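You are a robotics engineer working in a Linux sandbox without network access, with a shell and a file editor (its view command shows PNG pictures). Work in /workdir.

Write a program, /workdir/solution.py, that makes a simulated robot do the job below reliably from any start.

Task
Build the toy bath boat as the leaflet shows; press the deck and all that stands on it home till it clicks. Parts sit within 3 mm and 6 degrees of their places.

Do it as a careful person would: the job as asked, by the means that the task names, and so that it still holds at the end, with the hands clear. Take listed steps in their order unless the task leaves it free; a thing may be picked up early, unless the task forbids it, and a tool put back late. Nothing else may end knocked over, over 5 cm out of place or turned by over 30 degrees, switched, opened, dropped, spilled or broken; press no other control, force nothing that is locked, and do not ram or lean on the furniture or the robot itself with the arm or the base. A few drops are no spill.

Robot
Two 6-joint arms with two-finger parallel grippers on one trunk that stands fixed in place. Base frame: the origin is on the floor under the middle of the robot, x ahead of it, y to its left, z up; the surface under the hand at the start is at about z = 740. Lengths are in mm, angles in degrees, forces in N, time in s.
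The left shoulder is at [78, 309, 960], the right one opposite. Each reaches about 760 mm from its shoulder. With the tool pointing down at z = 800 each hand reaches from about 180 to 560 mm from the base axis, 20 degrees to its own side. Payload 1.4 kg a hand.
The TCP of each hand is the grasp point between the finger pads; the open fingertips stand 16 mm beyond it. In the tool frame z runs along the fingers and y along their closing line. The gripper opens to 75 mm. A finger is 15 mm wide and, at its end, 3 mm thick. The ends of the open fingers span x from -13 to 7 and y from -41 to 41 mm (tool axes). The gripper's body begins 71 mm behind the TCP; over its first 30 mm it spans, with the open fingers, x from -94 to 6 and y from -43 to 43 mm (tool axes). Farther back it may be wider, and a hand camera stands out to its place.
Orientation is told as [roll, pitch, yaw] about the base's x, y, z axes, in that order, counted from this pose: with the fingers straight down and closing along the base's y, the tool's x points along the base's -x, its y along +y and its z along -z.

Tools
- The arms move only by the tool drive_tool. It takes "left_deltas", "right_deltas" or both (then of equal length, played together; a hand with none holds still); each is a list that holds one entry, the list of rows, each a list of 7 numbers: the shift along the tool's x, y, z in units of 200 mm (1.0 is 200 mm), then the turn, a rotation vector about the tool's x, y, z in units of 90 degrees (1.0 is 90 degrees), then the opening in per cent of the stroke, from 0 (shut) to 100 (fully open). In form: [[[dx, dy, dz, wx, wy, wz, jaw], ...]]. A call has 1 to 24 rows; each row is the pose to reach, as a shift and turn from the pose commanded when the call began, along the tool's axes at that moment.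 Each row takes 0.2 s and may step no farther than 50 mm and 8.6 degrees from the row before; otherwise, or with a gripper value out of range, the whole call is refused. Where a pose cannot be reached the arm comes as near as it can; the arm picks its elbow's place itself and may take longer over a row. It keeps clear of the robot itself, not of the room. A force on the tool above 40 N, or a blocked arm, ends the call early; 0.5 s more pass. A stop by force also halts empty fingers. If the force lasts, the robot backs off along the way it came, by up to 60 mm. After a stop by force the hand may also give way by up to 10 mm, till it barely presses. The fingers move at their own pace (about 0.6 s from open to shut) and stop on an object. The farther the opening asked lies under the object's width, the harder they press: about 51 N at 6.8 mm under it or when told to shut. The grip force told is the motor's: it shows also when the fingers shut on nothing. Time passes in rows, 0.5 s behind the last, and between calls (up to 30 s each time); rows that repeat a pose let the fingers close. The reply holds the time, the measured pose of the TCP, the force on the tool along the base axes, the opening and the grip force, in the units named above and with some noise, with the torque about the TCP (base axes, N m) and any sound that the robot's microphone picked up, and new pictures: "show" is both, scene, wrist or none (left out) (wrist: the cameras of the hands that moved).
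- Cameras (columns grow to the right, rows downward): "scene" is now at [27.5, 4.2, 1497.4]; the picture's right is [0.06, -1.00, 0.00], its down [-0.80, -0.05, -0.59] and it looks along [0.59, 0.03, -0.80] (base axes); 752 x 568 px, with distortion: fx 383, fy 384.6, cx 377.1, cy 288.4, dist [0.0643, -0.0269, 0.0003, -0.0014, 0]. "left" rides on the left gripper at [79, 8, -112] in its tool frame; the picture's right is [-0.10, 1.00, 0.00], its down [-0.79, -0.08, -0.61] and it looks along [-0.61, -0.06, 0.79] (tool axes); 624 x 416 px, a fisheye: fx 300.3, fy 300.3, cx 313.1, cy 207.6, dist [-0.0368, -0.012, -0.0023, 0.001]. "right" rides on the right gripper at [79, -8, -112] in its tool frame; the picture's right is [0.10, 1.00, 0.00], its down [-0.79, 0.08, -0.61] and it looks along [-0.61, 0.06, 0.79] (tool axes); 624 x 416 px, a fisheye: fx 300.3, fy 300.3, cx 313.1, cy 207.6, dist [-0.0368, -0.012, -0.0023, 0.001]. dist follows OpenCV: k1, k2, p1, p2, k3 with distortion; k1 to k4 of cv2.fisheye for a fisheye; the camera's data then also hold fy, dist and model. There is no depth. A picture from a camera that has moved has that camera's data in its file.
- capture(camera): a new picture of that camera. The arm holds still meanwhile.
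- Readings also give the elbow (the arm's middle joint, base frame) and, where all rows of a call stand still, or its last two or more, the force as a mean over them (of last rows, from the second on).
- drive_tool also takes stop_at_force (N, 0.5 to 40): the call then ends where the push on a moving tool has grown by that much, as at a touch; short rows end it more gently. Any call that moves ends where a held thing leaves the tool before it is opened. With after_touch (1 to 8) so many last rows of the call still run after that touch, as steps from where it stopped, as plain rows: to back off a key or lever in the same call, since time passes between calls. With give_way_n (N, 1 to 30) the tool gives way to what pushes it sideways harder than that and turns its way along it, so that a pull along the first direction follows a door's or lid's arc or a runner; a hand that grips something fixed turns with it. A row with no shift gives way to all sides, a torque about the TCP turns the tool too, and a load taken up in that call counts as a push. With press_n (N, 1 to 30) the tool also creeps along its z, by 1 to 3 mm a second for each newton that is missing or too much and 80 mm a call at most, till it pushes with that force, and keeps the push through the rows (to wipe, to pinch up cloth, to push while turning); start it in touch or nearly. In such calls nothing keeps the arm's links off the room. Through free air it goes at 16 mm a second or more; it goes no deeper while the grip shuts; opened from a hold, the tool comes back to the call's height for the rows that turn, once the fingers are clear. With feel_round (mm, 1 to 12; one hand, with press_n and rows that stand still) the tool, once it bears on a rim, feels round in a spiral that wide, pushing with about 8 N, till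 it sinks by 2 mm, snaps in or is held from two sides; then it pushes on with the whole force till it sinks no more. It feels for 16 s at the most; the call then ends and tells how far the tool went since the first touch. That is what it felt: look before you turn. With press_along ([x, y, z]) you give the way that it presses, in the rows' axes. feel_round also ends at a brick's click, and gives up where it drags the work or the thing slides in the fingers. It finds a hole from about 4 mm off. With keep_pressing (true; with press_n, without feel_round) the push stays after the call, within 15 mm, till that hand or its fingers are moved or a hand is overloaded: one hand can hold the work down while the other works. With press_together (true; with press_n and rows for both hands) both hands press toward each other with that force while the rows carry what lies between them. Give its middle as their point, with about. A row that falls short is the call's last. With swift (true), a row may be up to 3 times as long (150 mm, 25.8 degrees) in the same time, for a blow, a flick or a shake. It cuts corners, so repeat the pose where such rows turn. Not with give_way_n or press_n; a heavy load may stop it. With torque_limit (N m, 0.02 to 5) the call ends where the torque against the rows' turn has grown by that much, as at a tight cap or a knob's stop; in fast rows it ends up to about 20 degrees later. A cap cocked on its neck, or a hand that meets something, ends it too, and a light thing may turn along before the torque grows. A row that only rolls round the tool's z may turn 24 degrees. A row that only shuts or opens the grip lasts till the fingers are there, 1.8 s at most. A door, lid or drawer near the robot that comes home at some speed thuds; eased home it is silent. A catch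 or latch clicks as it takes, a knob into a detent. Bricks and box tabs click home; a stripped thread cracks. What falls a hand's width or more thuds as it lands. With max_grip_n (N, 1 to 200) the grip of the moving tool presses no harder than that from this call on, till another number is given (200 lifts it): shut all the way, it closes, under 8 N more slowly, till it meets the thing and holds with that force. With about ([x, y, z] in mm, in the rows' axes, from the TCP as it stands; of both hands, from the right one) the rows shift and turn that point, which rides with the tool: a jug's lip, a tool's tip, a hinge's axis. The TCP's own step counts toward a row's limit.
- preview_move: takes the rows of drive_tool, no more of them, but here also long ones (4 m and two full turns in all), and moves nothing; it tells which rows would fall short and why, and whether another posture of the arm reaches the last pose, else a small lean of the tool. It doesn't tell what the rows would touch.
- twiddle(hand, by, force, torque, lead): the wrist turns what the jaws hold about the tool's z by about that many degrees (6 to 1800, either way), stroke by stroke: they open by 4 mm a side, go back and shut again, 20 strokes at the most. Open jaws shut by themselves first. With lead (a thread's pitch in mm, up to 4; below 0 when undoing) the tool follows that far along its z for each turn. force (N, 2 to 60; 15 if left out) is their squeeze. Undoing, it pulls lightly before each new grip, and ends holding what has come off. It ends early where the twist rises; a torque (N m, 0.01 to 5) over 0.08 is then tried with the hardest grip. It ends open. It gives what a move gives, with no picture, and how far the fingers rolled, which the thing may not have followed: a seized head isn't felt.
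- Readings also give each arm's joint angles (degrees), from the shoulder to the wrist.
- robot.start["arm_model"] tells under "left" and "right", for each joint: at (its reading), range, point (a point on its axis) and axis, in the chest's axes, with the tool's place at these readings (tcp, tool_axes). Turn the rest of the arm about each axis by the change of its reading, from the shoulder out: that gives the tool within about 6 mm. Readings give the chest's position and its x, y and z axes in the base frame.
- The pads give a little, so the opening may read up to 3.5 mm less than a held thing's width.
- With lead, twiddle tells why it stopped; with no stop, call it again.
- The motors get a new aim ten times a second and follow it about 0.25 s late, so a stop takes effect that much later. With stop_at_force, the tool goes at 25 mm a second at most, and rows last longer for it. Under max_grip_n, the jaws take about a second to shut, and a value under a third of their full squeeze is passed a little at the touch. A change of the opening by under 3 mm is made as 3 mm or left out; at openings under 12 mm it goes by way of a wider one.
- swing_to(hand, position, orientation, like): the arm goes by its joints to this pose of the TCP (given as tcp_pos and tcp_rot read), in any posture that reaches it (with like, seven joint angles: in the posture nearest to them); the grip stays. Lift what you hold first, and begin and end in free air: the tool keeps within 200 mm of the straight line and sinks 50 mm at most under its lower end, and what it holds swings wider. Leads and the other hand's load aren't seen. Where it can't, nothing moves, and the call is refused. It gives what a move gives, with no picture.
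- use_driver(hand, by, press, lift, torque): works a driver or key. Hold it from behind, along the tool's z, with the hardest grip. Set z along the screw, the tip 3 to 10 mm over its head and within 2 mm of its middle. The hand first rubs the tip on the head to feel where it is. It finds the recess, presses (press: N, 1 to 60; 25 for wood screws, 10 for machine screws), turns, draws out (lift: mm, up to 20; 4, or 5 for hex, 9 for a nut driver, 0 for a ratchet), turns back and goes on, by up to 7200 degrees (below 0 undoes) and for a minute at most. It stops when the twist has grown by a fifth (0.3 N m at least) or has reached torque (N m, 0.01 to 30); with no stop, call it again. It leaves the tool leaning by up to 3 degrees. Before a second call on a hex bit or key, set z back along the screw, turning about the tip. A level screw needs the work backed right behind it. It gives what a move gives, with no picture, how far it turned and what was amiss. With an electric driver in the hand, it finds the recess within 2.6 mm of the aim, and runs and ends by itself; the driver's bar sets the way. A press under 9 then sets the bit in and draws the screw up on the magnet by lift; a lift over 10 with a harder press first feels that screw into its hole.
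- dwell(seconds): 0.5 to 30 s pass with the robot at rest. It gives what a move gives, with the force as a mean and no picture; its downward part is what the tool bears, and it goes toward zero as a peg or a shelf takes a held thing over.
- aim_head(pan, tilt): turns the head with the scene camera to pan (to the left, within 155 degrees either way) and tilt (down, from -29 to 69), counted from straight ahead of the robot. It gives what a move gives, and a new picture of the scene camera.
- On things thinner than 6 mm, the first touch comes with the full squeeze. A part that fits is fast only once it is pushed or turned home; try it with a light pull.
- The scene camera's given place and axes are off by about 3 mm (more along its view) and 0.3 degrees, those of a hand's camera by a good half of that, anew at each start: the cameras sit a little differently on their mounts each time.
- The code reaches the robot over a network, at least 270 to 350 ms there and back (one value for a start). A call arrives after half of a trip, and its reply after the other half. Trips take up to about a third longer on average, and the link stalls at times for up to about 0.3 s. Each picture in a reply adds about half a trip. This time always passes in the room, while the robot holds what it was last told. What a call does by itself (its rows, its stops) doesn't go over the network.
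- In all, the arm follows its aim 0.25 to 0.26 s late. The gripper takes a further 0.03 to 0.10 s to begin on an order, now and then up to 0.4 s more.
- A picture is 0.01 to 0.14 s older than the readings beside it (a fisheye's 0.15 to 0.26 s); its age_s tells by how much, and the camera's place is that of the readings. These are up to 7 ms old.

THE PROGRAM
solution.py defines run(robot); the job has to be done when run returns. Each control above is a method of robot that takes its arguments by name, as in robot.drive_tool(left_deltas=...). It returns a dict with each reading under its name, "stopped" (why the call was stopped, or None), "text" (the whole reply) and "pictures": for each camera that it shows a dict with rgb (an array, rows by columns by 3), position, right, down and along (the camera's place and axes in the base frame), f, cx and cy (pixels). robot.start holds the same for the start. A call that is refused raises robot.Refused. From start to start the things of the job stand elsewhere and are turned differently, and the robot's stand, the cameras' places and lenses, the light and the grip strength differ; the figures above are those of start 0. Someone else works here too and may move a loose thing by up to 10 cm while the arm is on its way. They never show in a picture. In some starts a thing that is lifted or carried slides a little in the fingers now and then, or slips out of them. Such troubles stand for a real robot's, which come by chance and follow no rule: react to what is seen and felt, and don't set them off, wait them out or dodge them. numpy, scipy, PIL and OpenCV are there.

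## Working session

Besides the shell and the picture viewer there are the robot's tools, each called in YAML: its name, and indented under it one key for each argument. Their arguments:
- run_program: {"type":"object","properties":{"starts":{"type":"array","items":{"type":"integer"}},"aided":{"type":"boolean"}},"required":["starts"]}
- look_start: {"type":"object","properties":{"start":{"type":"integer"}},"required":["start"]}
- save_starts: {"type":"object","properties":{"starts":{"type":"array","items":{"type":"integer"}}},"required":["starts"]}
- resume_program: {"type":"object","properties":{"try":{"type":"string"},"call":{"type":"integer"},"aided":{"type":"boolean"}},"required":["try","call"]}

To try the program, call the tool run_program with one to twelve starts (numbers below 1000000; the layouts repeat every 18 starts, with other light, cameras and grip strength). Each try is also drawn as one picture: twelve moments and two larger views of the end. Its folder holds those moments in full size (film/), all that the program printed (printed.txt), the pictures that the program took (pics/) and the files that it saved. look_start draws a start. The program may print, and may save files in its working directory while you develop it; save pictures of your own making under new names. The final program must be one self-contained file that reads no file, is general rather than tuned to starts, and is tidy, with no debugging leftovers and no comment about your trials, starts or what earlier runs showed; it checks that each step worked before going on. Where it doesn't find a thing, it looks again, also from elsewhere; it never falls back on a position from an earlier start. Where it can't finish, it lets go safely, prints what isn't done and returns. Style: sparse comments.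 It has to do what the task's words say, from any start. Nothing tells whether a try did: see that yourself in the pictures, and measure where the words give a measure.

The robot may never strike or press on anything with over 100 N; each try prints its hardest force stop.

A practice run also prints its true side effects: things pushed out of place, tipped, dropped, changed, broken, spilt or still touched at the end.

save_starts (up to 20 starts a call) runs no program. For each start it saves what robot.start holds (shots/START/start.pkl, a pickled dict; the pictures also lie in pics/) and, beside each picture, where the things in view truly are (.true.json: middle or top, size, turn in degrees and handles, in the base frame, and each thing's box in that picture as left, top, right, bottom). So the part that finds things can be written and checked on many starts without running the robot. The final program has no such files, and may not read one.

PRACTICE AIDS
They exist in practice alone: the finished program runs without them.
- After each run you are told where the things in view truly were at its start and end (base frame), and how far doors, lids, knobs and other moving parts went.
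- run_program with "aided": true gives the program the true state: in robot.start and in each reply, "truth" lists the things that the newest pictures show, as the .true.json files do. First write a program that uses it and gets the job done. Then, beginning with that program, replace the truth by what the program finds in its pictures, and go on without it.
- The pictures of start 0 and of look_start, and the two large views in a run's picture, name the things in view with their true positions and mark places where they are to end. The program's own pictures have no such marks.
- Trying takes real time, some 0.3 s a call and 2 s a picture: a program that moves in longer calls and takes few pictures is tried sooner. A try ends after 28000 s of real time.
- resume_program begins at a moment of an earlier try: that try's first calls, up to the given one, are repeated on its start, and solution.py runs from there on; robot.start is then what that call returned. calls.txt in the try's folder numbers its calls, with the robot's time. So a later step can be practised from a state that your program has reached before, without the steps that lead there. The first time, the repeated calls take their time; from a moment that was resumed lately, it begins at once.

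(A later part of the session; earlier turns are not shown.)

```bash
cd /workdir && cat src/a_* src/b_* src/c_*
```

```text
"""Builds the toy bath boat: finds the parts by fitting their shapes to the pictures and presses them home in the leaflet's order."""
import collections
import copy
import functools
import itertools

import cv2
import numpy as np
from scipy.spatial import ConvexHull
from scipy.spatial.transform import Rotation

TABLE = 740.0
HANDS = ("left", "right")
UP = np.array([0.0, 0.0, 1.0])
TOOL_DOWN = np.diag([-1.0, 1.0, -1.0])


# ---------------------------------------------------------------- geometry

def rot(axis, degrees):
    c, s = np.cos(np.radians(degrees)), np.sin(np.radians(degrees))
    i, j = {"x": (1, 2), "y": (2, 0), "z": (0, 1)}[axis]
    R = np.eye(3)
    R[i, i], R[i, j], R[j, i], R[j, j] = c, -s, s, c
    return R


def pose(p=(0, 0, 0), R=None):
    T = np.eye(4)
    T[:3, 3] = p
    if R is not None:
        T[:3, :3] = R
    return T


def inv(T):
    return pose(-T[:3, :3].T @ T[:3, 3], T[:3, :3].T)


def apply(T, X):
    return np.asarray(X, float) @ T[:3, :3].T + T[:3, 3]


def unit(v):
    return v / (np.linalg.norm(v, axis=-1, keepdims=True) + 1e-12)


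def turn(w):
    return Rotation.from_rotvec(w).as_matrix()


def rotvec(R):
    return Rotation.from_matrix(R).as_rotvec()


def nudge(T, d):
    """Shifts T by d[:3] and turns it about its own origin by d[3:], both in the parent's axes."""
    return pose(T[:3, 3] + d[:3], turn(d[3:]) @ T[:3, :3])


def gap(A, B):
    """The nudge that takes B to A."""
    return np.r_[A[:3, 3] - B[:3, 3], rotvec(A[:3, :3] @ B[:3, :3].T)]


def shifted(T, d):
    return pose(T[:3, 3] + d, T[:3, :3])


def heading(v):
    return np.degrees(np.arctan2(v[1], v[0]))


def wrap(a, period=360.0):
    return (a + period / 2) % period - period / 2


def angle(a, b):
    return np.degrees(np.arccos(np.clip(unit(a) @ unit(b), -1, 1)))


def aligning(a, b):
    """The shortest turn that takes direction a to direction b."""
    axis = np.cross(a, b)
    return turn(unit(axis if np.linalg.norm(axis) > 1e-6 else np.cross(a, [0.6, 0.8, 0.01])) * np.radians(angle(a, b)))


def ramp(x, zero, one):
    return np.clip((x - zero) / (one - zero), 0, 1)


def spread(*sigmas):
    """Covariance from three standard deviations in mm and three in degrees."""
    return np.diag(np.r_[sigmas[:3], np.radians(sigmas[3:])] ** 2)


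def lever(r):
    """Takes a small shift and turn of one point of a body to those of the point r from it."""
    A = np.eye(6)
    A[:3, 3:] = np.cross(np.eye(3), r).T
    return A


def between(A, B, mm, degrees, least=1):
    """Poses in even steps from A (left out) to B."""
    d = gap(B, A)
    n = int(np.ceil(max(np.linalg.norm(d[:3]) / mm, np.degrees(np.linalg.norm(d[3:])) / degrees, least, 1)))
    return [nudge(A, d * (k + 1) / n) for k in range(n)]


class Lens:
    def __init__(self, picture):
        self.f = np.array([picture["f"], picture.get("fy", picture["f"])])
        self.c = np.array([picture["cx"], picture["cy"]])
        self.k = np.r_[picture.get("dist", []), np.zeros(5)][:5]
        self.fisheye = picture.get("model") == "fisheye"

    def _stretch(self, t2):
        k = self.k
        return 1 + t2 * (k[0] + t2 * (k[1] + t2 * (k[2] + t2 * k[3])))

    def _distort(self, x, y):
        k, r2 = self.k, np.minimum(x * x + y * y, 2.6)
        g = 1 + r2 * (k[0] + r2 * (k[1] + r2 * k[4]))
        return np.stack([x * g + 2 * k[2] * x * y + k[3] * (r2 + 2 * x * x),
                         y * g + 2 * k[3] * x * y + k[2] * (r2 + 2 * y * y)], -1)

    def project(self, X):
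        if self.fisheye:
            r = np.hypot(X[..., 0], X[..., 1]) + 1e-9
            t = np.arctan2(r, X[..., 2])
            xy = X[..., :2] * (t * self._stretch(np.minimum(t * t, 2.0)) / r)[..., None]
        else:
            z = np.maximum(X[..., 2], 1.0)
            xy = self._distort(X[..., 0] / z, X[..., 1] / z)
        return xy * self.f + self.c

    def rays(self, uv):
        xy = (np.asarray(uv, float) - self.c) / self.f
        if self.fisheye:
            r = np.hypot(xy[..., 0], xy[..., 1]) + 1e-9
            t = r
            for _ in range(6):
                t = r / self._stretch(np.minimum(t * t, 2.0))
            return np.concatenate([xy * (np.sin(t) / r)[..., None], np.cos(t)[..., None]], -1)
        n = xy
        for _ in range(8):
            n = n + xy - self._distort(n[..., 0], n[..., 1])
        return unit(np.concatenate([n, np.ones_like(n[..., :1])], -1))

    def slope(self, X):
        """Pixels per mm along the camera's axes, N x 2 x 3."""
        return np.stack([self.project(X + e * 0.05) - self.project(X - e * 0.05) for e in np.eye(3)], -1) * 10


def camera_pose(picture):
    u, _, vt = np.linalg.svd(np.array([picture["right"], picture["down"], picture["along"]], float).T)
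    return pose(picture["position"], u @ vt)


# ---------------------------------------------------------------- shapes

def prism(outline, z0, z1):
    return np.array([(x, y, z) for z in (z0, z1) for x, y in outline], float)


def box(x0, x1, y0, y1, z0, z1):
    return prism([(x0, y0), (x1, y0), (x1, y1), (x0, y1)], z0, z1)


def lathe(profile, x=0.0, y=0.0, sides=24):
    a = np.arange(sides) * 2 * np.pi / sides
    return np.concatenate([np.c_[x + r * np.cos(a), y + r * np.sin(a), np.full(sides, z)] for r, z in profile])


def peg(x, y, r, z0, z1, bevel):
    return lathe([(r, z0), (r, z1 - bevel), (r - bevel, z1)], x, y, 16)


def plug(x, a, b, z0, z1, bevel):
    return np.r_[box(x - a, x + a, -b, b, z0, z1 - bevel),
                 box(x - a + bevel, x + a - bevel, bevel - b, b - bevel, z1, z1)[:4]]


def soft_box(a, b, z0, z1, r, r_low=None):
    points = []
    for z, sign, rz in ((z0, -1, r if r_low is None else r_low), (z1, 1, r)):
        for e in np.radians([0, 30, 60, 90]):
            for k, (sx, sy) in enumerate(((1, 1), (-1, 1), (-1, -1), (1, -1))):
                for t in np.radians(90 * k + np.array([0, 30, 60, 90])):
                    out = r - rz + rz * np.cos(e)
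                    points.append((sx * (a - r) + out * np.cos(t), sy * (b - r) + out * np.sin(t),
                                   z + sign * rz * (np.sin(e) - 1)))
    return np.array(points)


def inset(outline, d):
    P = np.array(outline, float)
    n = unit(np.roll(P, -1, 0) - P) @ [[0, 1], [-1, 0]]
    m = np.roll(n, 1, 0)
    return P + d * (n + m) / (1 + (n * m).sum(1))[:, None]


def across(points):
    return points[:, [0, 2, 1]]


class Shape:
    """A union of convex solids, each with its paint, and points sampled along their edges."""

    def __init__(self, solids, step=1.5):
        self.solids = solids
        self.planes, self.balls, volumes, rows, first = [], [], [], [], 0
        for index, (points, _) in enumerate(solids):
            hull = ConvexHull(points)
            eq = hull.equations
            self.planes.append(eq[np.unique(eq.round(4), axis=0, return_index=True)[1]])
            volumes.append(hull.volume)
            middle = (points.min(0) + points.max(0)) / 2
            self.balls.append(np.r_[middle, np.linalg.norm(points - middle, axis=1).max()])
            for f, (corners, neighbours) in enumerate(zip(hull.simplices, hull.neighbors)):
                for k, g in enumerate(neighbours):
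                    i, j = np.delete(corners, k)
                    if g > f and eq[f, :3] @ eq[g, :3] < 0.9995:
                        n = max(1, int(round(np.linalg.norm(points[i] - points[j]) / step)))
                        rows += [(index, first + i, first + j, (m + 0.5) / n, *eq[f, :3], *eq[g, :3]) for m in range(n)]
            first += len(points)
        rows = np.array(rows)
        self.balls = np.array(self.balls)
        self.corners = np.concatenate([points for points, _ in solids])
        self.paints = np.array([PAINTS.index(paint) for _, paint in solids])
        self.owner, self.ends, self.along = rows[:, 0].astype(int), rows[:, 1:3].astype(int), rows[:, 3:4]
        a, b = self.corners[self.ends[:, 0]], self.corners[self.ends[:, 1]]
        self.points, self.tangents = a + (b - a) * self.along, unit(b - a)
        self.faces = rows[:, 4:].reshape(-1, 2, 3)
        self.sharp = (self.faces[:, 0] * self.faces[:, 1]).sum(1) < 0.4
        self.low, self.high = self.corners.min(0), self.corners.max(0)
        self.middle = (self.low + self.high) / 2
        self.radius = np.linalg.norm(self.corners - self.middle, axis=1).max()
        self.boxes = [(points.min(0), points.max(0)) for points, _ in solids]
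        self.centre = np.average(self.balls[:, :3], 0, volumes)
        wrapping = ConvexHull(self.corners)
        self.extremes, self.facets, self.area = self.corners[wrapping.vertices], wrapping.equations, wrapping.area / 4
        probes = np.r_[self.extremes, self.corners, self.points]
        self.probes = probes[np.unique(np.floor(probes / 2.5), axis=0, return_index=True)[1]]

    def cast(self, origin, rays):
        """Depth, paint and surface normal where each ray first meets the shape."""
        depth, paint, normal = np.full(len(rays), np.inf), np.zeros(len(rays), int), np.zeros((len(rays), 3))
        to = self.middle - origin
        toward = np.flatnonzero(to @ to - np.maximum(rays @ to, 0) ** 2 < self.radius ** 2 + 0.1)
        to = self.balls[:, :3] - origin
        near = (to * to).sum(1) - np.maximum(rays[toward] @ to.T, 0) ** 2 < self.balls[:, 3] ** 2 + 0.1
        for index in np.flatnonzero(near.any(0)):
            which, planes = toward[near[:, index]], self.planes[index]
            rate = rays[which] @ planes[:, :3].T
            rate[rate == 0] = 1e-12
            t = -(planes[:, :3] @ origin + planes[:, 3]) / rate
            entries = np.where(rate < 0, t, -np.inf)
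            face = entries.argmax(1)
            enter = entries[np.arange(len(which)), face]
            hit = (enter < np.where(rate > 0, t, np.inf).min(1)) & (enter > 0) & (enter < depth[which])
            which = which[hit]
            depth[which], paint[which], normal[which] = enter[hit], self.paints[index], planes[face[hit], :3]
        return depth, paint, normal

    def toppled(self, R):
        """How the shape comes to rest when it is set down so turned."""
        down, heights = -R[2], -(self.facets[:, :3] @ self.centre + self.facets[:, 3])
        for _ in range(12):
            down = self.facets[(self.facets[:, :3] @ down / heights).argmax(), :3]
        return aligning(R @ down, -UP) @ R

    def distance(self, X, limit):
        """How far the nearest of the points is from the shape (below zero inside), up to the limit."""
        X = X[((X > self.low - limit) & (X < self.high + limit)).all(1)]
        for planes, (low, high) in zip(self.planes, self.boxes) if len(X) else ():
            near = X[((X > low - limit) & (X < high + limit)).all(1)]
            if len(near):
                limit = min(limit, (near @ planes[:, :3].T + planes[:, 3]).max(1).min())
        return limit


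# Colours as seen when the table is scaled to (1, 1, 1).
COLOURS = {
    "table": (0.93, 0.93, 0.93), "red": (1.0, 0.32, 0.29), "beige": (1.25, 0.98, 0.58), "white": (1.42, 1.4, 1.37),
    "black": (0.36, 0.36, 0.34), "green": (0.31, 0.7, 0.38), "blue": (0.38, 0.6, 0.98), "yellow": (1.45, 1.18, 0.38),
    "orange": (1.25, 0.68, 0.35), "steel": (0.92, 0.92, 0.9), "wood": (1.1, 0.82, 0.55), "finger": (0.44, 0.43, 0.42),
    "glass": (0.3, 0.37, 0.5),
}
PAINTS = list(COLOURS)


def clearance(a, A, b, B, limit):
    """The gap between shape a at pose A and shape b at pose B, up to the limit."""
    T = inv(A) @ B
    if np.linalg.norm(apply(T, b.middle) - a.middle) > a.radius + b.radius + limit:
        return limit
    return b.distance(apply(inv(T), a.probes), a.distance(apply(T, b.probes), limit))


def painted(paint, *solids):
    return [(points, paint) for points in solids]


HULL_OUTLINE = np.array([(-102.3, -19.8), (-94.4, -29), (43.2, -29), (78.5, -18.9), (103.4, 0),
                         (78.5, 18.9), (43.2, 29), (-94.4, 29), (-102.3, 19.8)])


def hull_solids():
    outer, inner = HULL_OUTLINE, inset(HULL_OUTLINE, 2.9)
    solids = [prism(outer, 0, 3)]
    solids += [prism([outer[i - 1], outer[i], inner[i], inner[i - 1]], 0, 40) for i in (0, 1, 3, 4, 5, 6, 8)]
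    for s, aft, fore in ((-1, 1, 2), (1, 7, 6)):
        solids += [prism([outer[i], inner[i], (x, 26.1 * s), (x, 29 * s)], 0, 40) for i, x in ((aft, -17.9), (fore, -10.3))]
        solids += [box(-17.9, -10.3, 26.1 * s, 29 * s, 0, 26.1), box(7.2, 49.2, 11.9 * s, 14.4 * s, 0, 9.6),
                   box(28.2 + 21 * s, 28.2 + 23.5 * s, -14.4, 14.4, 0, 9.6)]
    return painted("red", *solids)


def axle_solids():
    solids = painted("steel", across(lathe([(2.5, -33), (2.5, 33)], sides=12)))
    for s in (-1, 1):
        solids += painted("green", across(lathe([(22, 36.9 * s), (22, 38.9 * s)])),
                          across(lathe([(8.7, 31 * s), (8.7, 44.8 * s)], sides=12)),
                          *[box(-26.9, 26.9, 31 * s, 44.8 * s, -0.9, 0.9) @ rot("y", 22.5 + 45 * k).T for k in range(4)])
    return solids


def ring_solids():
    section = ((6.6, 1), (7.6, 0), (13.8, 0), (16, 2.2), (16, 6.8), (13.8, 9), (7.6, 9), (6.6, 8))
    return painted("orange", *[np.array([(r * np.cos(t), r * np.sin(t), z) for t in np.radians([a, a + 18]) for r, z in section])
                               for a in range(0, 360, 18)])


# Each part upright, its origin under its middle (the axle's on its axis), x toward the bow.
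SHAPES = {name: Shape(solids) for name, solids in {
    "hull": hull_solids(),
    "ballast": painted("steel", box(-20, 20, -11, 11, 0, 18)),
    "axle": axle_solids(),
    "deck": painted("beige", prism(inset(HULL_OUTLINE, 3.8), 0, 8), prism(HULL_OUTLINE, 8, 12.4),
                    plug(-17.1, 33.2, 14.2, 11, 20.8, 1), peg(-79.5, 0, 5.7, 11, 33.6, 1), peg(72.4, 0, 2.9, 11, 23.4, 0.8),
                    peg(42.2, 16.1, 2.9, 11, 19.4, 0.8), peg(42.2, -16.1, 2.9, 11, 19.4, 0.8)),
    "bollard": painted("black", lathe([(6.3, 0), (6.3, 13)]), lathe([(7.5, 12), (7.5, 14.5), (5, 15.7), (2, 16)])),
    "ring": ring_solids(),
    "cabin": painted("white", soft_box(40, 20, 0, 27.9, 2.6, 1), peg(-28.2, 0, 4.9, 27, 36.1, 1),
                     peg(-4.1, 0, 4.9, 27, 36.1, 1), plug(24.2, 7.9, 12.1, 27, 35.8, 1))
    + painted("glass", *[across(lathe([(4, -20.1), (4, 20.1)], x, 16.4, 16)) for x in (-27.2, -9.1, 9.1, 27.2)]),
    "stack": painted("yellow", lathe([(9, 0), (9, 29)])) + painted("black", lathe([(9, 29), (9, 40)])),
    "wheelhouse": painted("blue", soft_box(13, 18, 0, 25.5, 2.3, 1), plug(0, 7.5, 11.7, 24, 32, 1))
    + painted("glass", box(0, 13.1, -12.8, 12.8, 12.7, 21.3), box(-9, 9, -18.1, 18.1, 12.7, 21.3)),
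    "roof": painted("red", soft_box(15, 22, 0, 10.4, 3.7, 1), peg(0, 0, 2.8, 9, 19, 0.8)),
    "beacon": painted("green", lathe([(7.5, 0)] + [(7.5 * np.cos(e), 10.5 + 7.5 * np.sin(e)) for e in np.radians(range(0, 81, 20))])),
    "mast": painted("white", lathe([(7, 0), (7, 16.9), (4.7, 19.9)]), lathe([(4.7, 5), (4.7, 80.2)]), peg(0, 0, 3.1, 79, 90, 0.8)),
    "pennant": painted("blue", lathe([(6, 0), (6, 19), (4, 21)]), across(prism([(-5, 1.5), (-5, 19.5), (-34.3, 10.6)], -0.8, 0.8))),
< truncated lines 356-379 >
...trasts():
    """For each pair of paints, the mix of channels that steps by one between them and minds shading least."""
    colours = np.array(list(COLOURS.values()))
    table = np.zeros((len(colours), len(colours), 3))
    for i, a in enumerate(colours):
        for j, b in enumerate(colours):
            d = a - b if np.abs(a - b).max() > 0.05 else 0.3 * a
            w = np.linalg.solve(0.004 * np.eye(3) + 0.06 * (np.outer(a, a) + np.outer(b, b)), d)
            table[i, j] = w / (w @ d)
    return table


CONTRASTS = _contrasts()
NEUTRAL = np.array([np.ptp(c) < 0.1 for c in COLOURS.values()])
STEEL, WHITE, BLACK, FINGER = (PAINTS.index(p) for p in ("steel", "white", "black", "finger"))
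SEEN = 0.33


class Belief:
    """One Gaussian over all that is uncertain: the errors of arms and cameras and the poses of the parts."""

    def __init__(self):
        self.x, self.P = np.zeros(0), np.zeros((0, 0))

    def grow(self, cov):
        n, k = len(self.x), len(cov)
        self.x, self.P = np.pad(self.x, (0, k)), np.pad(self.P, (0, k))
        self.P[n:, n:] = cov
        return slice(n, n + k)

    def fade(self, slots, keep, cov):
        self.x[slots] *= keep
        self.P[slots] *= keep
        self.P[:, slots] *= keep
        self.P[slots, slots] += cov

    def links(self, frames):
        G = np.zeros((6 * len(frames), len(self.x)))
        for k, frame in enumerate(frames):
            G[6 * k:6 * k + 6, frame.slots] = frame.gain
        return G

    def effect(self, frame, point):
        """How the belief shifts and turns, in the base's axes, a point that rides with a frame."""
        G = np.zeros((6, len(self.x)))
        for link in frame.chain():
            if link.belief:
                R = link.parent.world()[:3, :3] if link.parent else np.eye(3)
                G[:, link.slots] += lever(point - link.world()[:3, 3]) @ np.kron(np.eye(2), R) @ link.gain
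        return G

    def tie(self, frame, T, cov):
        """Takes in that a frame lies at T in the base frame, within cov."""
        G = self.effect(frame, T[:3, 3])
        gain = self.P @ G.T @ np.linalg.inv(G @ self.P @ G.T + cov)
        self.x, self.P = self.x + gain @ gap(T, frame.world()), self.P - gain @ G @ self.P

    def doubt(self, view, body):
        """By how many pixels a body may lie off its expected place in a view (one standard deviation)."""
        middle, eye = apply(body.frame.world(), body.shape.middle), view.frame.world()
        G = view.lens.slope(apply(inv(eye), middle)) @ eye[:3, :3].T @ (self.effect(body.frame, middle) - self.effect(view.frame, middle))[:3]
        return np.sqrt(np.linalg.eigvalsh(G @ self.P @ G.T)[-1])

    def adjust(self, outlines, scale, prior, rounds=2):
        """Moves the mean from the prior one so that the matched edges fit; returns the covariance that goes with it."""
        frames = list({id(f): f for o in outlines for f in o.body.frame.chain() + o.view.frame.chain() if f.belief}.values())
        if not frames:
            return self.P
        G = self.links(frames)
        PG = self.P @ G.T
        for _ in range(rounds):
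            H, g = equations(outlines, frames, scale)
            gain = PG @ np.linalg.inv(np.eye(len(g)) + H @ G @ PG)
            self.x = prior + gain @ (H @ G @ (self.x - prior) - g)
        P = self.P - gain @ H @ PG.T
        return (P + P.T) / 2

    def fit(self, pairs, others=(), reaches=(6, 3, 2), prior=None):
        """Fits the edges of (view, body) pairs from coarse to fine."""
        prior = self.x.copy() if prior is None else prior
        bodies = list({id(b): b for b in [body for _, body in pairs] + list(others)}.values())
        for reach in reaches:
            outlines = [Outline(view, body, bodies) for view, body in pairs]
            for scale in (0.7, 0.4):
                P = self.adjust([outline.match(reach) for outline in outlines], scale * reach, prior)
        return outlines, P

    def slide(self, shifts, prior):
        """Moves the mean so that each (outline, shift) shifts that far in its picture."""
        for outline, shift in shifts:
            outline.found = outline.view.project(outline.place()) + shift
            outline.weight = np.full(len(outline.points), min(3.0, 60.0 / len(outline.points)))
        widest = max(np.linalg.norm(shift) for _, shift in shifts)
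        for scale in (2 + widest, 2 + widest / 3, 3):
            self.adjust([outline for outline, _ in shifts], scale, prior)


class Frame:
    """A pose in its parent's axes: a base pose, nudged by its share of the belief."""

    def __init__(self, base, parent=None, belief=None, slots=None):
        self.base, self.parent, self.belief, self.slots, self.gain = base, parent, belief, slots, np.eye(6)
        self._known = None

    @property
    def T(self):
        if not self.belief:
            return self.base
        d = self.gain @ self.belief.x[self.slots]
        key = d.tobytes() + self.base.tobytes()
        if not self._known or self._known[0] != key:
            self._known = key, nudge(self.base, d)
        return self._known[1]

    def world(self):
        return self.T if self.parent is None else self.parent.world() @ self.T

    def chain(self):
        return [self] + (self.parent.chain() if self.parent else [])

    def reset(self, T, cov, parent=None):
        self.base, self.parent = T, parent
        self.belief.fade(self.slots, 0.0, cov)

    def loosen(self, cov):
        self.belief.fade(self.slots, 1.0, cov)

    def cov(self):
        return self.gain @ self.belief.P[self.slots, self.slots] @ self.gain.T


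class Body:
    def __init__(self, shape, frame):
        self.shape, self.frame = shape, frame


class View:
    def __init__(self, picture, frame, blockers=()):
        self.lens, self.frame, self.blockers = Lens(picture), frame, list(blockers)
        rgb = picture["rgb"].astype(np.float32)
        self.size = np.array(rgb.shape[1::-1])
        self.image = cv2.GaussianBlur(rgb / self._table_colour(rgb), (0, 0), 0.6)
        self._slopes = {}

    def _table_colour(self, rgb):
        uv = np.stack(np.meshgrid(np.arange(4, self.size[0], 8), np.arange(4, self.size[1], 8)), -1).reshape(-1, 2)
        X = self.on_level(uv, TABLE)
        good = (np.abs(X[:, 0] - 480) < 280) & (np.abs(X[:, 1]) < 520) & self.shows(uv)
        good &= np.isinf(self.cast(self.blockers, uv)[0])
        pixels = rgb[uv[:, 1], uv[:, 0]][good if good.sum() > 60 else slice(None)]
        grey = pixels[np.ptp(pixels, axis=1) < 0.22 * pixels.max(1)]
        return np.median(grey if len(grey) > 30 else pixels, axis=0) + np.float32(1e-3)

    def project(self, X):
        return self.lens.project(apply(inv(self.frame.world()), X))

    def shows(self, uv, margin=3):
        inside = (uv > margin).all(-1) & (uv < self.size - 1 - margin).all(-1)
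        return inside & (np.linalg.norm(uv - self.lens.c, axis=-1) < 300 - margin if self.lens.fisheye else True)

    def on_level(self, uv, z):
        T = self.frame.world()
        rays = self.lens.rays(uv) @ T[:3, :3].T
        return T[:3, 3] + rays * ((z - T[2, 3]) / np.minimum(rays[..., 2], -1e-3))[..., None]

    def cast(self, bodies, uv):
        rays, eye = self.lens.rays(uv), self.frame.world()
        depth, paint, normal = np.full(len(uv), np.inf), np.zeros(len(uv), int), np.tile(UP, (len(uv), 1))
        for body in bodies:
            world = body.frame.world()
            T = inv(world) @ eye
            d, p, n = body.shape.cast(T[:3, 3], rays @ T[:3, :3].T)
            nearer = d < depth
            depth[nearer], paint[nearer], normal[nearer] = d[nearer], p[nearer], n[nearer] @ world[:3, :3].T
        return depth, paint, normal

    def slopes(self, blur):
        if blur not in self._slopes:
            image = cv2.GaussianBlur(self.image, (0, 0), blur)
            gain = 2.5 * np.hypot(blur, 1.0) / 8
            self._slopes[blur] = np.concatenate([cv2.Sobel(image, -1, 1, 0), cv2.Sobel(image, -1, 0, 1)], -1) * gain
        return self._slopes[blur]


class Outline:
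    """The edges of a body that a view should show, and where the picture has them."""

    def __init__(self, view, body, others=(), spacing=3.0):
        self.view, self.body = view, body
        shape, lens = body.shape, view.lens
        T = inv(view.frame.world()) @ body.frame.world()
        sight = unit(shape.points - inv(T)[:3, 3])
        facing = (shape.faces * sight[:, None]).sum(2) < 0
        index = np.flatnonzero((facing[:, 0] != facing[:, 1]) | (facing.all(1) & shape.sharp))
        X = apply(T, shape.points[index])
        uv = lens.project(X)
        tangent = lens.project(X + 0.1 * shape.tangents[index] @ T[:3, :3].T) - uv
        normal = unit(tangent) @ [[0, 1], [-1, 0]]
        outward = lens.project(X + 0.1 * shape.faces[index].sum(1) @ T[:3, :3].T) - uv
        normal *= np.where((normal * outward).sum(1) < 0, -1, 1)[:, None]
        bodies = [body] + [b for b in view.blockers + list(others) if b is not body]
        keep = np.flatnonzero(view.shows(uv, 5) & (X[:, 2] > 0) & (np.linalg.norm(tangent, axis=1) > 0.02 * lens.f[0] / np.linalg.norm(X, axis=1)))
        far = np.linalg.norm(X[keep], axis=1)
        keep = keep[view.cast(bodies, uv[keep])[0] > far - 0.4]
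        cells = np.c_[np.floor(uv[keep] / spacing), np.round(normal[keep] * 1.2)]
        keep = keep[np.unique(cells, axis=0, return_index=True)[1]]
        index, X, uv, normal = index[keep], X[keep], uv[keep], normal[keep]
        steps = np.array([-2.2, -0.5, 0.5, 2.2]) if lens.fisheye else np.array([-0.9, -0.3, 0.3, 0.9])
        depth, paint, faces = view.cast(bodies, (uv[:, None] + normal[:, None] * steps[:, None]).reshape(-1, 2))
        depth, paint, faces = depth.reshape(-1, 4), paint.reshape(-1, 4), faces.reshape(-1, 4, 3)
        inner, outer = paint[:, 1], paint[:, 2]
        same = inner == outer
        rise = faces[:, 1, 2] - faces[:, 2, 2]
        good = (paint[:, 0] == inner) & (paint[:, 3] == outer) & (~same | (np.abs(rise) > 0.6))
        good &= (outer != FINGER) | (inner == FINGER) | (depth[:, 2] > np.linalg.norm(X, axis=1))
        good &= ~(np.isin(inner, (BLACK, FINGER)) & np.isin(outer, (BLACK, FINGER)))
        mix = CONTRASTS[inner, outer] * np.where(same, np.sign(rise), 1)[:, None]
        either = ((inner == STEEL) | (inner == WHITE) & (faces[:, 1, 2] < 0.6) & (outer == 0)) & NEUTRAL[outer]
        trust = np.where(same | either, 0.4, 1.0)
        self.index, self.normal, self.mix = index[good], normal[good], mix[good]
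        self.either, self.trust, self.inner, self.outer = either[good], trust[good], inner[good], outer[good]
        self.points = shape.points[self.index]
        self.found, self.weight = uv[good], np.zeros(good.sum())

    def place(self):
        return apply(self.body.frame.world(), self.points)

    def errors(self):
        return ((self.view.project(self.place()) - self.found) * self.normal).sum(1)

    def match(self, reach):
        """Looks along each edge's normal for the step in colour that it should make."""
        if not len(self.points):
            return self
        uv = self.view.project(self.place())
        t = np.arange(-reach - 1.5, reach + 1.6, 0.5)
        side = self.normal @ [[0, 1], [-1, 0]]
        profile = 0
        for s in (-1.0, 0.0, 1.0):
            at = ((uv + s * side)[:, None] + self.normal[:, None] * t[:, None]).astype(np.float32)
            profile = profile + cv2.remap(self.view.image, at, None, cv2.INTER_LINEAR, borderMode=cv2.BORDER_REPLICATE)
        signal = (profile * self.mix[:, None]).sum(2) / 3
        step, t = signal[:, :-4] - signal[:, 4:], t[2:-2]
        step = np.where(self.either[:, None], np.abs(step), step)
        peaks = (step[:, 1:-1] >= step[:, :-2]) & (step[:, 1:-1] > step[:, 2:])
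        merit = np.where(peaks, np.minimum(step[:, 1:-1], 0.7) * np.exp(-0.7 * (t[1:-1] / reach) ** 2), -1)
        best, rows = merit.argmax(1) + 1, np.arange(len(uv))
        a, b, c = step[rows, best - 1], step[rows, best], step[rows, best + 1]
        offset = t[best] + 0.25 * np.clip((a - c) / np.minimum(a - 2 * b + c, -1e-9), -1, 1)
        self.found = uv + self.normal * offset[:, None]
        self.weight = self.trust * np.clip((b - 0.06) / 0.22, 0, 1) * (merit.max(1) > 0)
        return self

    def support(self, tolerance=1.0):
        """The share of the expected edges that the picture has."""
        if len(self.points) < 4:
            return 0.0
        return (self.weight * (np.abs(self.errors()) < tolerance)).sum() / self.trust.sum()

    def search(self, reach, blur=1.5):
        """The best shift of the whole outline in the picture, and how well it then fits."""
        if len(self.points) < 4:
            return np.zeros(2), 0.0
        stride = 2 if blur >= 1.5 else 1
        reach = int(np.ceil(reach / stride)) * stride
        slopes = cv2.copyMakeBorder(self.view.slopes(blur), reach, reach, reach, reach, cv2.BORDER_CONSTANT)
        uv = np.clip(np.round(self.view.project(self.place())).astype(int), 0, self.view.size - 1)
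        mixes = -(self.normal[:, :, None] * self.mix[:, None]).reshape(-1, 6).astype(np.float32)
        total = 0
        for (u, v), mix, either, trust in zip(uv, mixes, self.either, self.trust):
            step = slopes[v:v + 2 * reach + 1:stride, u:u + 2 * reach + 1:stride] @ mix
            total = total + trust * np.clip(np.abs(step) if either else step, -0.3, 0.6)
        v, u = np.unravel_index(total.argmax(), total.shape)
        return np.array([u, v]) * stride - reach, total.max() / self.trust.sum() / 0.6


def equations(outlines, frames, scale):
    """Normal equations of the edge errors for nudges of the frames."""
    H, g = np.zeros((6 * len(frames),) * 2), np.zeros(6 * len(frames))
    for outline in outlines:
        if not len(outline.points):
            continue
        X, eye = outline.place(), outline.view.frame.world()
        local = apply(inv(eye), X)
        error = ((outline.view.lens.project(local) - outline.found) * outline.normal).sum(1)
        pull = (outline.view.lens.slope(local) * outline.normal[:, :, None]).sum(1) @ eye[:3, :3].T
        carriers, viewers = outline.body.frame.chain(), outline.view.frame.chain()
        columns, J = [], []
        for k, frame in enumerate(frames):
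            sign = (frame in carriers) - (frame in viewers)
            if sign:
                R = frame.parent.world()[:3, :3] if frame.parent else np.eye(3)
                J.append(sign * np.c_[pull @ R, np.cross(X - frame.world()[:3, 3], pull) @ R])
                columns += range(6 * k, 6 * k + 6)
        if columns:
            J = np.hstack(J)
            weight = outline.weight / (1 + (error / scale) ** 2) ** 2 / (max(0.7, scale) ** 2 + len(X) / 300)
            H[np.ix_(columns, columns)] += J.T @ (J * weight[:, None])
            g[columns] += J.T @ (weight * error)
    return H, g
```

```bash
cd /workdir && tail -n 22 src/b_*; head -n 8 src/c_*; cat src/d_* src/e_*
```

```text
    "mast": painted("white", lathe([(7, 0), (7, 16.9), (4.7, 19.9)]), lathe([(4.7, 5), (4.7, 80.2)]), peg(0, 0, 3.1, 79, 90, 0.8)),
    "pennant": painted("blue", lathe([(6, 0), (6, 19), (4, 21)]), across(prism([(-5, 1.5), (-5, 19.5), (-34.3, 10.6)], -0.8, 0.8))),
    "board": painted("wood", box(-70, 70, -27.8, 27.8, 0, 9.8), *[peg(x, 0, 2.9, 9, 20, 0.8) for x in (-43, 43)]),
}.items()}

FINGERTIP = 15.5
FINGER_SECTIONS = ((FINGERTIP, -5.9, 6.7, 2.8, 0.1), (-10.8, -27.7, 6.5, 7.6, 0.6),
                   (-46.6, -65.3, 6.1, 23, 4.3), (-60.8, -65.3, 6.1, 26.3, 4.3))


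@functools.lru_cache(maxsize=None)
def gripper(width, side, whole=True):
    """The gripper at an opening, in the tool's axes; its fingers alone unless whole."""
    solids, h = [box(-9, 11.5, width / 2 - 34.6, width / 2 + 20, -72.8, -66.3)], width / 2
    for s in (-1, 1):
        cuts = [np.array([(back, s * (h + relief), z), (front, s * h, z), (front, s * (h + thick), z), (back, s * (h + relief + 3), z)])
                for z, back, front, thick, relief in FINGER_SECTIONS]
        solids += [np.concatenate(cuts[:2]), np.concatenate(cuts[1:])]
    if whole:
        solids += [box(-96, 6, -44, 44, -86, -69), box(-97, -64, -h - 8, h + 8, -70, -46), lathe([(33, -210), (33, -85)], -44, 0, 12),
                   box(-15, 70, 0, 14, -124, -112), box(78, 96, -7, 23, -138, -112), box(62, 82, -7, 23, -130, -114)]
    return Shape(painted("finger", *[points * [1, side, 1] for points in solids]), 4.0 if whole else 1.5)

# ---------------------------------------------------------------- fitting shapes to pictures

def _contrasts():
    """For each pair of paints, the mix of channels that steps by one between them and minds shading least."""
    colours = np.array(list(COLOURS.values()))
    table = np.zeros((len(colours), len(colours), 3))
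    for i, a in enumerate(colours):

# ---------------------------------------------------------------- the arms

OPEN, FIRM, GENTLE = 75.0, 200.0, 12.0
JOINT_LOW = np.array([-148.0, -88, 24, -88, 2, -118])
JOINT_HIGH = np.array([173.0, 118, 175, 88, 178, 118])
JOINT_ZERO = np.array([0.0, 0, 90, 0, 90, 0])
LINKS = np.array([[20, 0, 0], [0, 0, 264], [245, 0, 60], [74, 0, 0], [35, 0, 0], [131.3, 0, -44]])
FLANGE = np.array([[0.0, 0, 1], [0, 1, 0], [-1, 0, 0]])
STIFFNESS = np.radians([80.0, 80, 80, 10, 10, 10]) * 1000
LINK_KG = np.array([1.5, 1.0, 0.4, 0.4, 0.7])
ERROR_SIGMAS = np.r_[0.5, 1.0, 0.6, 3.5, 1.0, 3.5, 0.01, 0.05, 0.1, 0.4, 0.4, 0.2, [0.2] * 6, [4.0] * 3, 0.3, 1.0, [0.7] * 2]
# The readings make up for most of the shift that comes with a tilt of the wrist; mm for each degree.
MADE_UP = np.outer([3.9, 0, -0.6, 0, 0, 0], np.eye(6)[3])
ERROR_REST = spread(0.4, 0.4, 0.4, 0.1, 0.1, 0.12)
PLATFORM_FRONT, PLATFORM_TOP = 154.0, 893.0
HAND_CORNERS = np.r_[box(78, 96, -23, 23, -138, -112), box(-97, 6, -44, 44, -86, -60), [(-10, 0, -210), (0, 0, FINGERTIP)]]


def platform_gap(T):
    """How far the hand, at one or many poses, keeps from the platform that the arms stand on."""
    X = T[..., :3, :3] @ HAND_CORNERS.T + T[..., :3, 3:]
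    return np.maximum(X[..., 0, :] - PLATFORM_FRONT, X[..., 2, :] - PLATFORM_TOP).min(-1)


class Arm:
    """Kinematics of one arm, and a linear model of how its true pose differs from the one it reads."""

    def __init__(self, name, belief):
        self.name, self.side, self.belief = name, 1 if name == "left" else -1, belief
        self.foot = np.array([60.0, 300.0 * self.side, 960.0])
        self.signs = np.array([-self.side, 1, 1, 1, self.side, -self.side])
        self.rest = belief.grow(ERROR_REST)
        slots = slice(self.rest.start, belief.grow(np.diag(ERROR_SIGMAS ** 2)).stop)
        self.hand = Frame(np.eye(4), None, belief, slots)
        self.mount = Frame(np.eye(4), self.hand, belief, belief.grow(spread(1.5, 1.0, 1.6, 0.15, 0.15, 0.15)))
        self.q = self.reading = self.aim = self.width = self.force = self.load = None
        self.jaw, self.squeeze, self.parked, self.adrift = OPEN, FIRM, False, False

    def skeleton(self, q):
        """Axes and places of the joints, and the tool's pose."""
        R, p, axes, places = np.eye(3), self.foot, [], []
        for axis, sign, degrees, link in zip("zyyyzx", self.signs, q - JOINT_ZERO, LINKS):
            axes.append(sign * R[:, "xyz".index(axis)])
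            places.append(p)
            R = R @ rot(axis, sign * degrees)
            p = p + R @ link
        return np.array(axes), np.array(places), pose(p, R @ FLANGE)

    def forward(self, q):
        return self.skeleton(q)[2]

    def joints(self, T, least_elbow=14.0):
        """Joint angles for one or many tool poses; the elbow comes out at its least where the pose is too far."""
        R = T[..., :3, :3]
        wrist = T[..., :3, 3] - 44 * R[..., 0] - 166.3 * R[..., 2] - self.foot
        pan = np.arctan2(wrist[..., 1], wrist[..., 0])
        c, s = np.cos(pan)[..., None], np.sin(pan)[..., None]
        out, side = c * R[..., 0, :] + s * R[..., 1, :], c * R[..., 1, :] - s * R[..., 0, :]
        pitch = np.arctan2(-R[..., 2, 2], out[..., 2])
        r = np.hypot(wrist[..., 0], wrist[..., 1]) - 20 - 74 * np.cos(pitch)
        z = wrist[..., 2] + 74 * np.sin(pitch)
        upper, lower = 264.0, np.hypot(245, 60)
        bend = np.arccos(np.clip((r * r + z * z - upper ** 2 - lower ** 2) / (2 * upper * lower), -1, 1))
        bend = np.maximum(bend, np.radians(least_elbow) - np.arctan2(60, 245))
        shoulder = np.arctan2(r, z) - np.arctan2(lower * np.sin(bend), upper + lower * np.cos(bend))
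        elbow = bend + np.arctan2(60, 245) - np.pi / 2
        q = np.stack([pan, shoulder, elbow, pitch - shoulder - elbow, np.arcsin(np.clip(side[..., 2], -1, 1)),
                      np.arctan2(side[..., 0], side[..., 1])], -1)
        return wrap(np.degrees(q)) * self.signs + JOINT_ZERO

    def nearest(self, T):
        """Joint angles within the limits that come near a pose."""
        return np.clip(self.joints(T, JOINT_LOW[2] + 1), JOINT_LOW + 1, JOINT_HIGH - 1)

    def strain(self, T, margin=1.0):
        """What poses cost for lying near the joints' limits or close to the robot; infinite beyond them."""
        q = self.joints(T)
        room = np.minimum(q - JOINT_LOW, JOINT_HIGH - q)
        cost = (np.maximum(1 - room / [30, 20, 55, 20, 30, 25], 0) ** 2 * 3).sum(-1)
        wrist = T[..., :3, 3] - 44 * T[..., :3, 0] - 166 * T[..., :3, 2]
        cramped = (np.linalg.norm((wrist - self.foot)[..., :2], axis=-1) < 150) | (wrist[..., 0] < 130) | (platform_gap(T) < 22)
        return np.where((room.min(-1) > margin) & ~cramped, cost, np.inf)

    def pushing(self, T, force):
        """The pose to command so that the tool, held up at T, pushes with this force."""
        q = self.joints(T)
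        return self.forward(q + np.degrees(self.jacobian(q)[:3].T @ force) / STIFFNESS)

    def shape(self, width=None):
        return gripper(round(2 * (self.width if width is None else width)) / 2, self.side)

    def forearm(self, T):
        """Points along the middle of the links between elbow and hand."""
        places = self.skeleton(self.nearest(T))[1]
        return np.concatenate([np.linspace(a, b, n) for a, b, n in zip(places[2:], places[3:], (10, 4, 3))])

    def jacobian(self, q):
        axes, places, T = self.skeleton(q)
        return np.radians(np.r_[np.cross(axes, T[:3, 3] - places).T, axes.T])

    def error_terms(self, q):
        axes, places, T = self.skeleton(q)
        J = self.jacobian(q)
        centres = np.array([places[1:3].mean(0), places[2:4].mean(0), places[4], places[5], apply(T, [-34, 0, -80])])
        sag = np.array([axes[j] @ np.cross(LINK_KG[max(j - 1, 0):] @ (centres[max(j - 1, 0):] - places[j]), -UP) for j in range(6)]) / 102
        lean = np.radians(np.r_[np.cross(np.eye(3), T[:3, 3] - self.foot).T, np.eye(3)])[:, :2]
        lengths = np.r_[unit(np.diff(places[1:4], axis=0)).T, np.zeros((3, 2))]
        return np.c_[np.eye(6), J + MADE_UP, J * sag, J * np.radians(q - [0, 30, 100, 40, 90, 0]), np.eye(6)[:, :3], lean, lengths]

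    def offsets(self, q):
        """How far the joints truly lie off these readings; this grows fast as the arm stretches."""
        return np.linalg.solve(self.jacobian(q), self.error_terms(q) @ self.belief.x[self.hand.slots])

    def read(self, T):
        q = self.nearest(T)
        if self.q is not None:
            keep = np.exp(-np.abs(q - self.q).max() / 60 - 0.002)
            self.belief.fade(self.rest, keep, (1 - keep ** 2) * ERROR_REST)
        self.q, self.reading, self.hand.gain = q, T, self.error_terms(q)
        true = T @ inv(self.forward(q)) @ self.forward(q + self.offsets(q))
        self.hand.base = nudge(true, -self.hand.gain @ self.belief.x[self.hand.slots])

    def solve(self, T):
        """The readings with which the tool truly is at T or as near as it safely gets, and the miss in mm."""
        reading = T
        for _ in range(10):
            q = self.nearest(reading)
            while abs((offsets := self.offsets(q))[2]) > 21 and q[2] < 70:
                q += [0, -1, 2, -1, 0, 0]
            miss = gap(T, self.forward(q + offsets))
            reading = nudge(self.forward(q), miss)
            if np.linalg.norm(miss[:3]) < 0.1:
                break
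        return q, np.linalg.norm(miss[:3]) + 100 * np.linalg.norm(miss[3:])

    def as_read(self, T):
        return self.forward(self.solve(T)[0])

    def reaches(self, *poses):
        return all(miss < 1 and np.isfinite(self.strain(self.forward(q), 0)) for q, miss in map(self.solve, poses))


def reading_pose(reply, hand):
    R = Rotation.from_euler("xyz", reply[hand + "_tcp_rot"], degrees=True).as_matrix()
    return pose(reply[hand + "_tcp_pos"], R @ TOOL_DOWN)



# ---------------------------------------------------------------- the parts and their places

X_AXIS, Y_AXIS = np.eye(3)[:2]
DEEP, SHORT = (0.0, 0.0, 5.5), (0.4, 0.0, 10.5)
# Points on the pads that may meet a hold, with what they cost; with the pads' very corners, a finger may graze the table.
CORNERS = ((4.9, 0.0, 14.0), (-4.7, 0.0, 13.4))
PAD_POINTS = {DEEP: 0.0, SHORT: 0.4, (3.2, 0.0, 12.0): 1.2, (-3.5, 0.0, 11.5): 1.2, (0.4, 0.0, 13.0): 2.5, CORNERS[0]: 5.0, CORNERS[1]: 5.0}

# A hold: its middle, the line the jaws close along (None round the part's z), its width and what it costs.
Hold = collections.namedtuple("Hold", "middle axis width cost")
# A kind of part: how many turns about z look alike (0: all), its pad point for fitting, and its holds, that for fitting first.
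Kind = collections.namedtuple("Kind", "symmetry pad holds")
KINDS = {
    "hull": Kind(1, DEEP, [Hold((x, 0, 30), Y_AXIS, 58, abs(x) / 60) for x in (0, -40, 32, -80)] + [Hold((-100.8, 0, 33), X_AXIS, 3, 3)]),
    "ballast": Kind(2, SHORT, [Hold((0, 0, 13.5), Y_AXIS, 22, 0), Hold((0, 0, 11), X_AXIS, 40, 0.3)]),
    "axle": Kind(2, SHORT, [Hold((0, y, 0), X_AXIS, 5, 0) for y in (8, -8, 0)] + [Hold((0, y, 12), Y_AXIS, 14, 2) for y in (38, -38)]),
    "deck": Kind(1, SHORT, [Hold((-12, 0, 18.8), Y_AXIS, 28.4, 0), Hold((-10, 0, 10), Y_AXIS, 58, 0.2), Hold((-17.1, 0, 18.4), X_AXIS, 66.4, 0.8),
                            Hold((-79.5, 0, 28), None, 11.4, 4)]),
    "bollard": Kind(0, DEEP, [Hold((0, 0, 13), None, 15, 0)]),
    "ring": Kind(0, SHORT, [Hold((0, 0, 6.6), None, 32, 0)]),
    "cabin": Kind(1, DEEP, [Hold((0, 0, 22), Y_AXIS, 40, 0), Hold((24.2, 0, 33.5), X_AXIS, 15.8, 2), Hold((-4.1, 0, 33.5), None, 9.8, 4)]),
    "stack": Kind(0, DEEP, [Hold((0, 0, 35), None, 18, 0.5), Hold((0, 0, 24), None, 18, 0)]),
    "wheelhouse": Kind(1, DEEP, [Hold((0, 0, 19), Y_AXIS, 36, 0), Hold((0, 0, 17), X_AXIS, 26, 0)]),
    "roof": Kind(2, SHORT, [Hold((0, 0, 6.6), Y_AXIS, 44, 0), Hold((0, 0, 6.6), X_AXIS, 30, 0), Hold((0, 0, 16), None, 5.6, 3)]),
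    "beacon": Kind(0, SHORT, [Hold((0, 0, 7), None, 15, 0)]),
    "mast": Kind(0, DEEP, [Hold((0, 0, 46), None, 9.4, 0)]),
    "pennant": Kind(1, DEEP, [Hold((0, 0, 14), None, 12, 0), Hold((0, 0, 10.5), UP, 21, 0)]),
    "board": Kind(2, None, []),
}

REVERSIBLE = ("ballast", "axle", "ring")
APT_TO_LIE = ("stack", "wheelhouse", "pennant")
MAST_PEGS = ((-40.5, 0, 9.8), (40.5, 0, 9.8))

# A step of the leaflet: the part, the step it stands on, its place there, the height at which it first meets that, whether it clicks.
Step = collections.namedtuple("Step", "kind on place entry clicks")
STEPS = {
    "ballast": Step("ballast", "hull", (28.2, 0, 3.6), 6.0, False),
    "axle": Step("axle", "hull", (-14.1, 0, 28.9), 13.6, False),
    "deck": Step("deck", "hull", (0, 0, 32.7), 8.0, True),
    "port bollard": Step("bollard", "deck", (42.2, 16.1, 12.8), 6.6, True),
    "starboard bollard": Step("bollard", "deck", (42.2, -16.1, 12.8), 6.6, True),
    "lower ring": Step("ring", "deck", (-79.5, 0, 12.8), 20.8, False),
    "upper ring": Step("ring", "deck", (-79.5, 0, 21.9), 11.7, False),
    "cabin": Step("cabin", "deck", (-17.1, 0, 12.8), 8.0, True),
    "aft stack": Step("stack", "cabin", (-28.2, 0, 28.1), 8.0, True),
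    "fore stack": Step("stack", "cabin", (-4.1, 0, 28.1), 8.0, True),
    "wheelhouse": Step("wheelhouse", "cabin", (24.2, 0, 28.1), 7.7, True),
    "roof": Step("roof", "wheelhouse", (0, 0, 25.9), 6.1, True),
    "beacon": Step("beacon", "roof", (0, 0, 10.8), 8.2, True),
    "mast": Step("mast", "deck", (72.4, 0, 12.8), 10.6, True),
    "pennant": Step("pennant", "mast", (0, 0, 80.4), 9.6, True),
}

# A grasp: the tool's pose in the part's axes, and the hold it uses.
Grasp = collections.namedtuple("Grasp", "T hold pad cost")


def grasp(hold, closing, approach, pad, cost=0.0):
    R = np.c_[np.cross(closing, approach), closing, approach]
    return Grasp(pose(hold.middle - R @ pad, R), hold, pad, cost + hold.cost)


def likenesses(kind):
    n = KINDS[kind].symmetry or 24
    return [pose(R=rot("z", 360 * k / n)) for k in range(n)]


def apart(kind, A, B):
    """By how many degrees two poses of a part differ in looks."""
    R = A[:3, :3].T @ B[:3, :3]
    if not KINDS[kind].symmetry:
        return angle(R[2], UP)
    return min(np.degrees(np.linalg.norm(rotvec(R @ alike[:3, :3]))) for alike in likenesses(kind))


@functools.lru_cache(maxsize=None)
def fitting_grasps(kind):
    """Grasps from straight above with the jaws across the boat (along it for the axle), in the axes of the part's place."""
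    _, pad, holds = KINDS[kind]
    if kind == "axle":
        return [grasp(hold, s * X_AXIS, -UP, pad) for hold, s in zip(holds, (1, -1))]
    turns = (0, 180, 45, -45) if kind in ("ring", "stack") else (0, 180)
    return [grasp(holds[0], rot("z", a) @ -Y_AXIS, -UP, pad, abs(a) % 180 / 150) for a in turns]


@functools.lru_cache(maxsize=None)
def all_grasps(kind):
    grasps = []
    for hold in KINDS[kind].holds:
        lines = [rot("z", a) @ X_AXIS for a in np.arange(0, 360, 7.5)] if hold.axis is None else [hold.axis, -hold.axis]
        for closing in lines:
            for a in np.radians(np.arange(0, 360, 5)):
                approach = turn(closing * a) @ (X_AXIS if closing[2] else -UP)
                grasps += [grasp(hold, closing, approach, pad, cost) for pad, cost in PAD_POINTS.items()]
    return grasps, np.array([g.T for g in grasps]), np.array([g.cost for g in grasps])


@functools.lru_cache(maxsize=None)
def rests(kind):
    """The ways in which a part can lie on the table, upright first."""
    found = []
    for down in [-UP] + [s * axis for axis in (X_AXIS, Y_AXIS) for s in (-1, 1)] + [UP]:
        R = SHAPES[kind].toppled(aligning(down, -UP))
        alike = [T[:3, :3] @ R[2] * s for T in likenesses(kind) for s in ((1, -1) if kind in REVERSIBLE else (1,))]
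        if all(angle(up, other[2]) > 25 for up in alike for other in found):
            found.append(R)
    return found


def resting(shape, R, xy):
    """The pose in which a shape so turned lies on the table with its middle over xy."""
    return pose(np.r_[xy[:2] - (R @ shape.middle)[:2], TABLE - (shape.extremes @ R[2]).min()], R)


def on_table(mm, degrees):
    return spread(mm, mm, 0.1, 0.1, 0.1, degrees)


class Part(Body):
    """A thing of the job; its state is lost, loose, held or fitted."""

    def __init__(self, kind, belief):
        super().__init__(SHAPES[kind], Frame(np.eye(4), None, belief, belief.grow(on_table(1, 1))))
        self.kind, self.state, self.fallen = kind, "lost", False
        self.support = self.grasp = self.origin = None

    @property
    def T(self):
        return self.frame.world()

    @property
    def middle(self):
        return apply(self.T, self.shape.middle)

    @property
    def upright(self):
        return self.T[2, 2] > 0.95 or self.kind == "axle" and abs(self.T[2, 1]) < 0.2

    @property
    def ways(self):
        return rests(self.kind)[:None if self.fallen or self.kind in APT_TO_LIE else 1]

    def lay(self, T, mm, degrees):
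        A = lever(-T[:3, :3] @ self.shape.middle)
        self.frame.reset(T, A @ on_table(mm, degrees) @ A.T)
        self.state = "loose"
```

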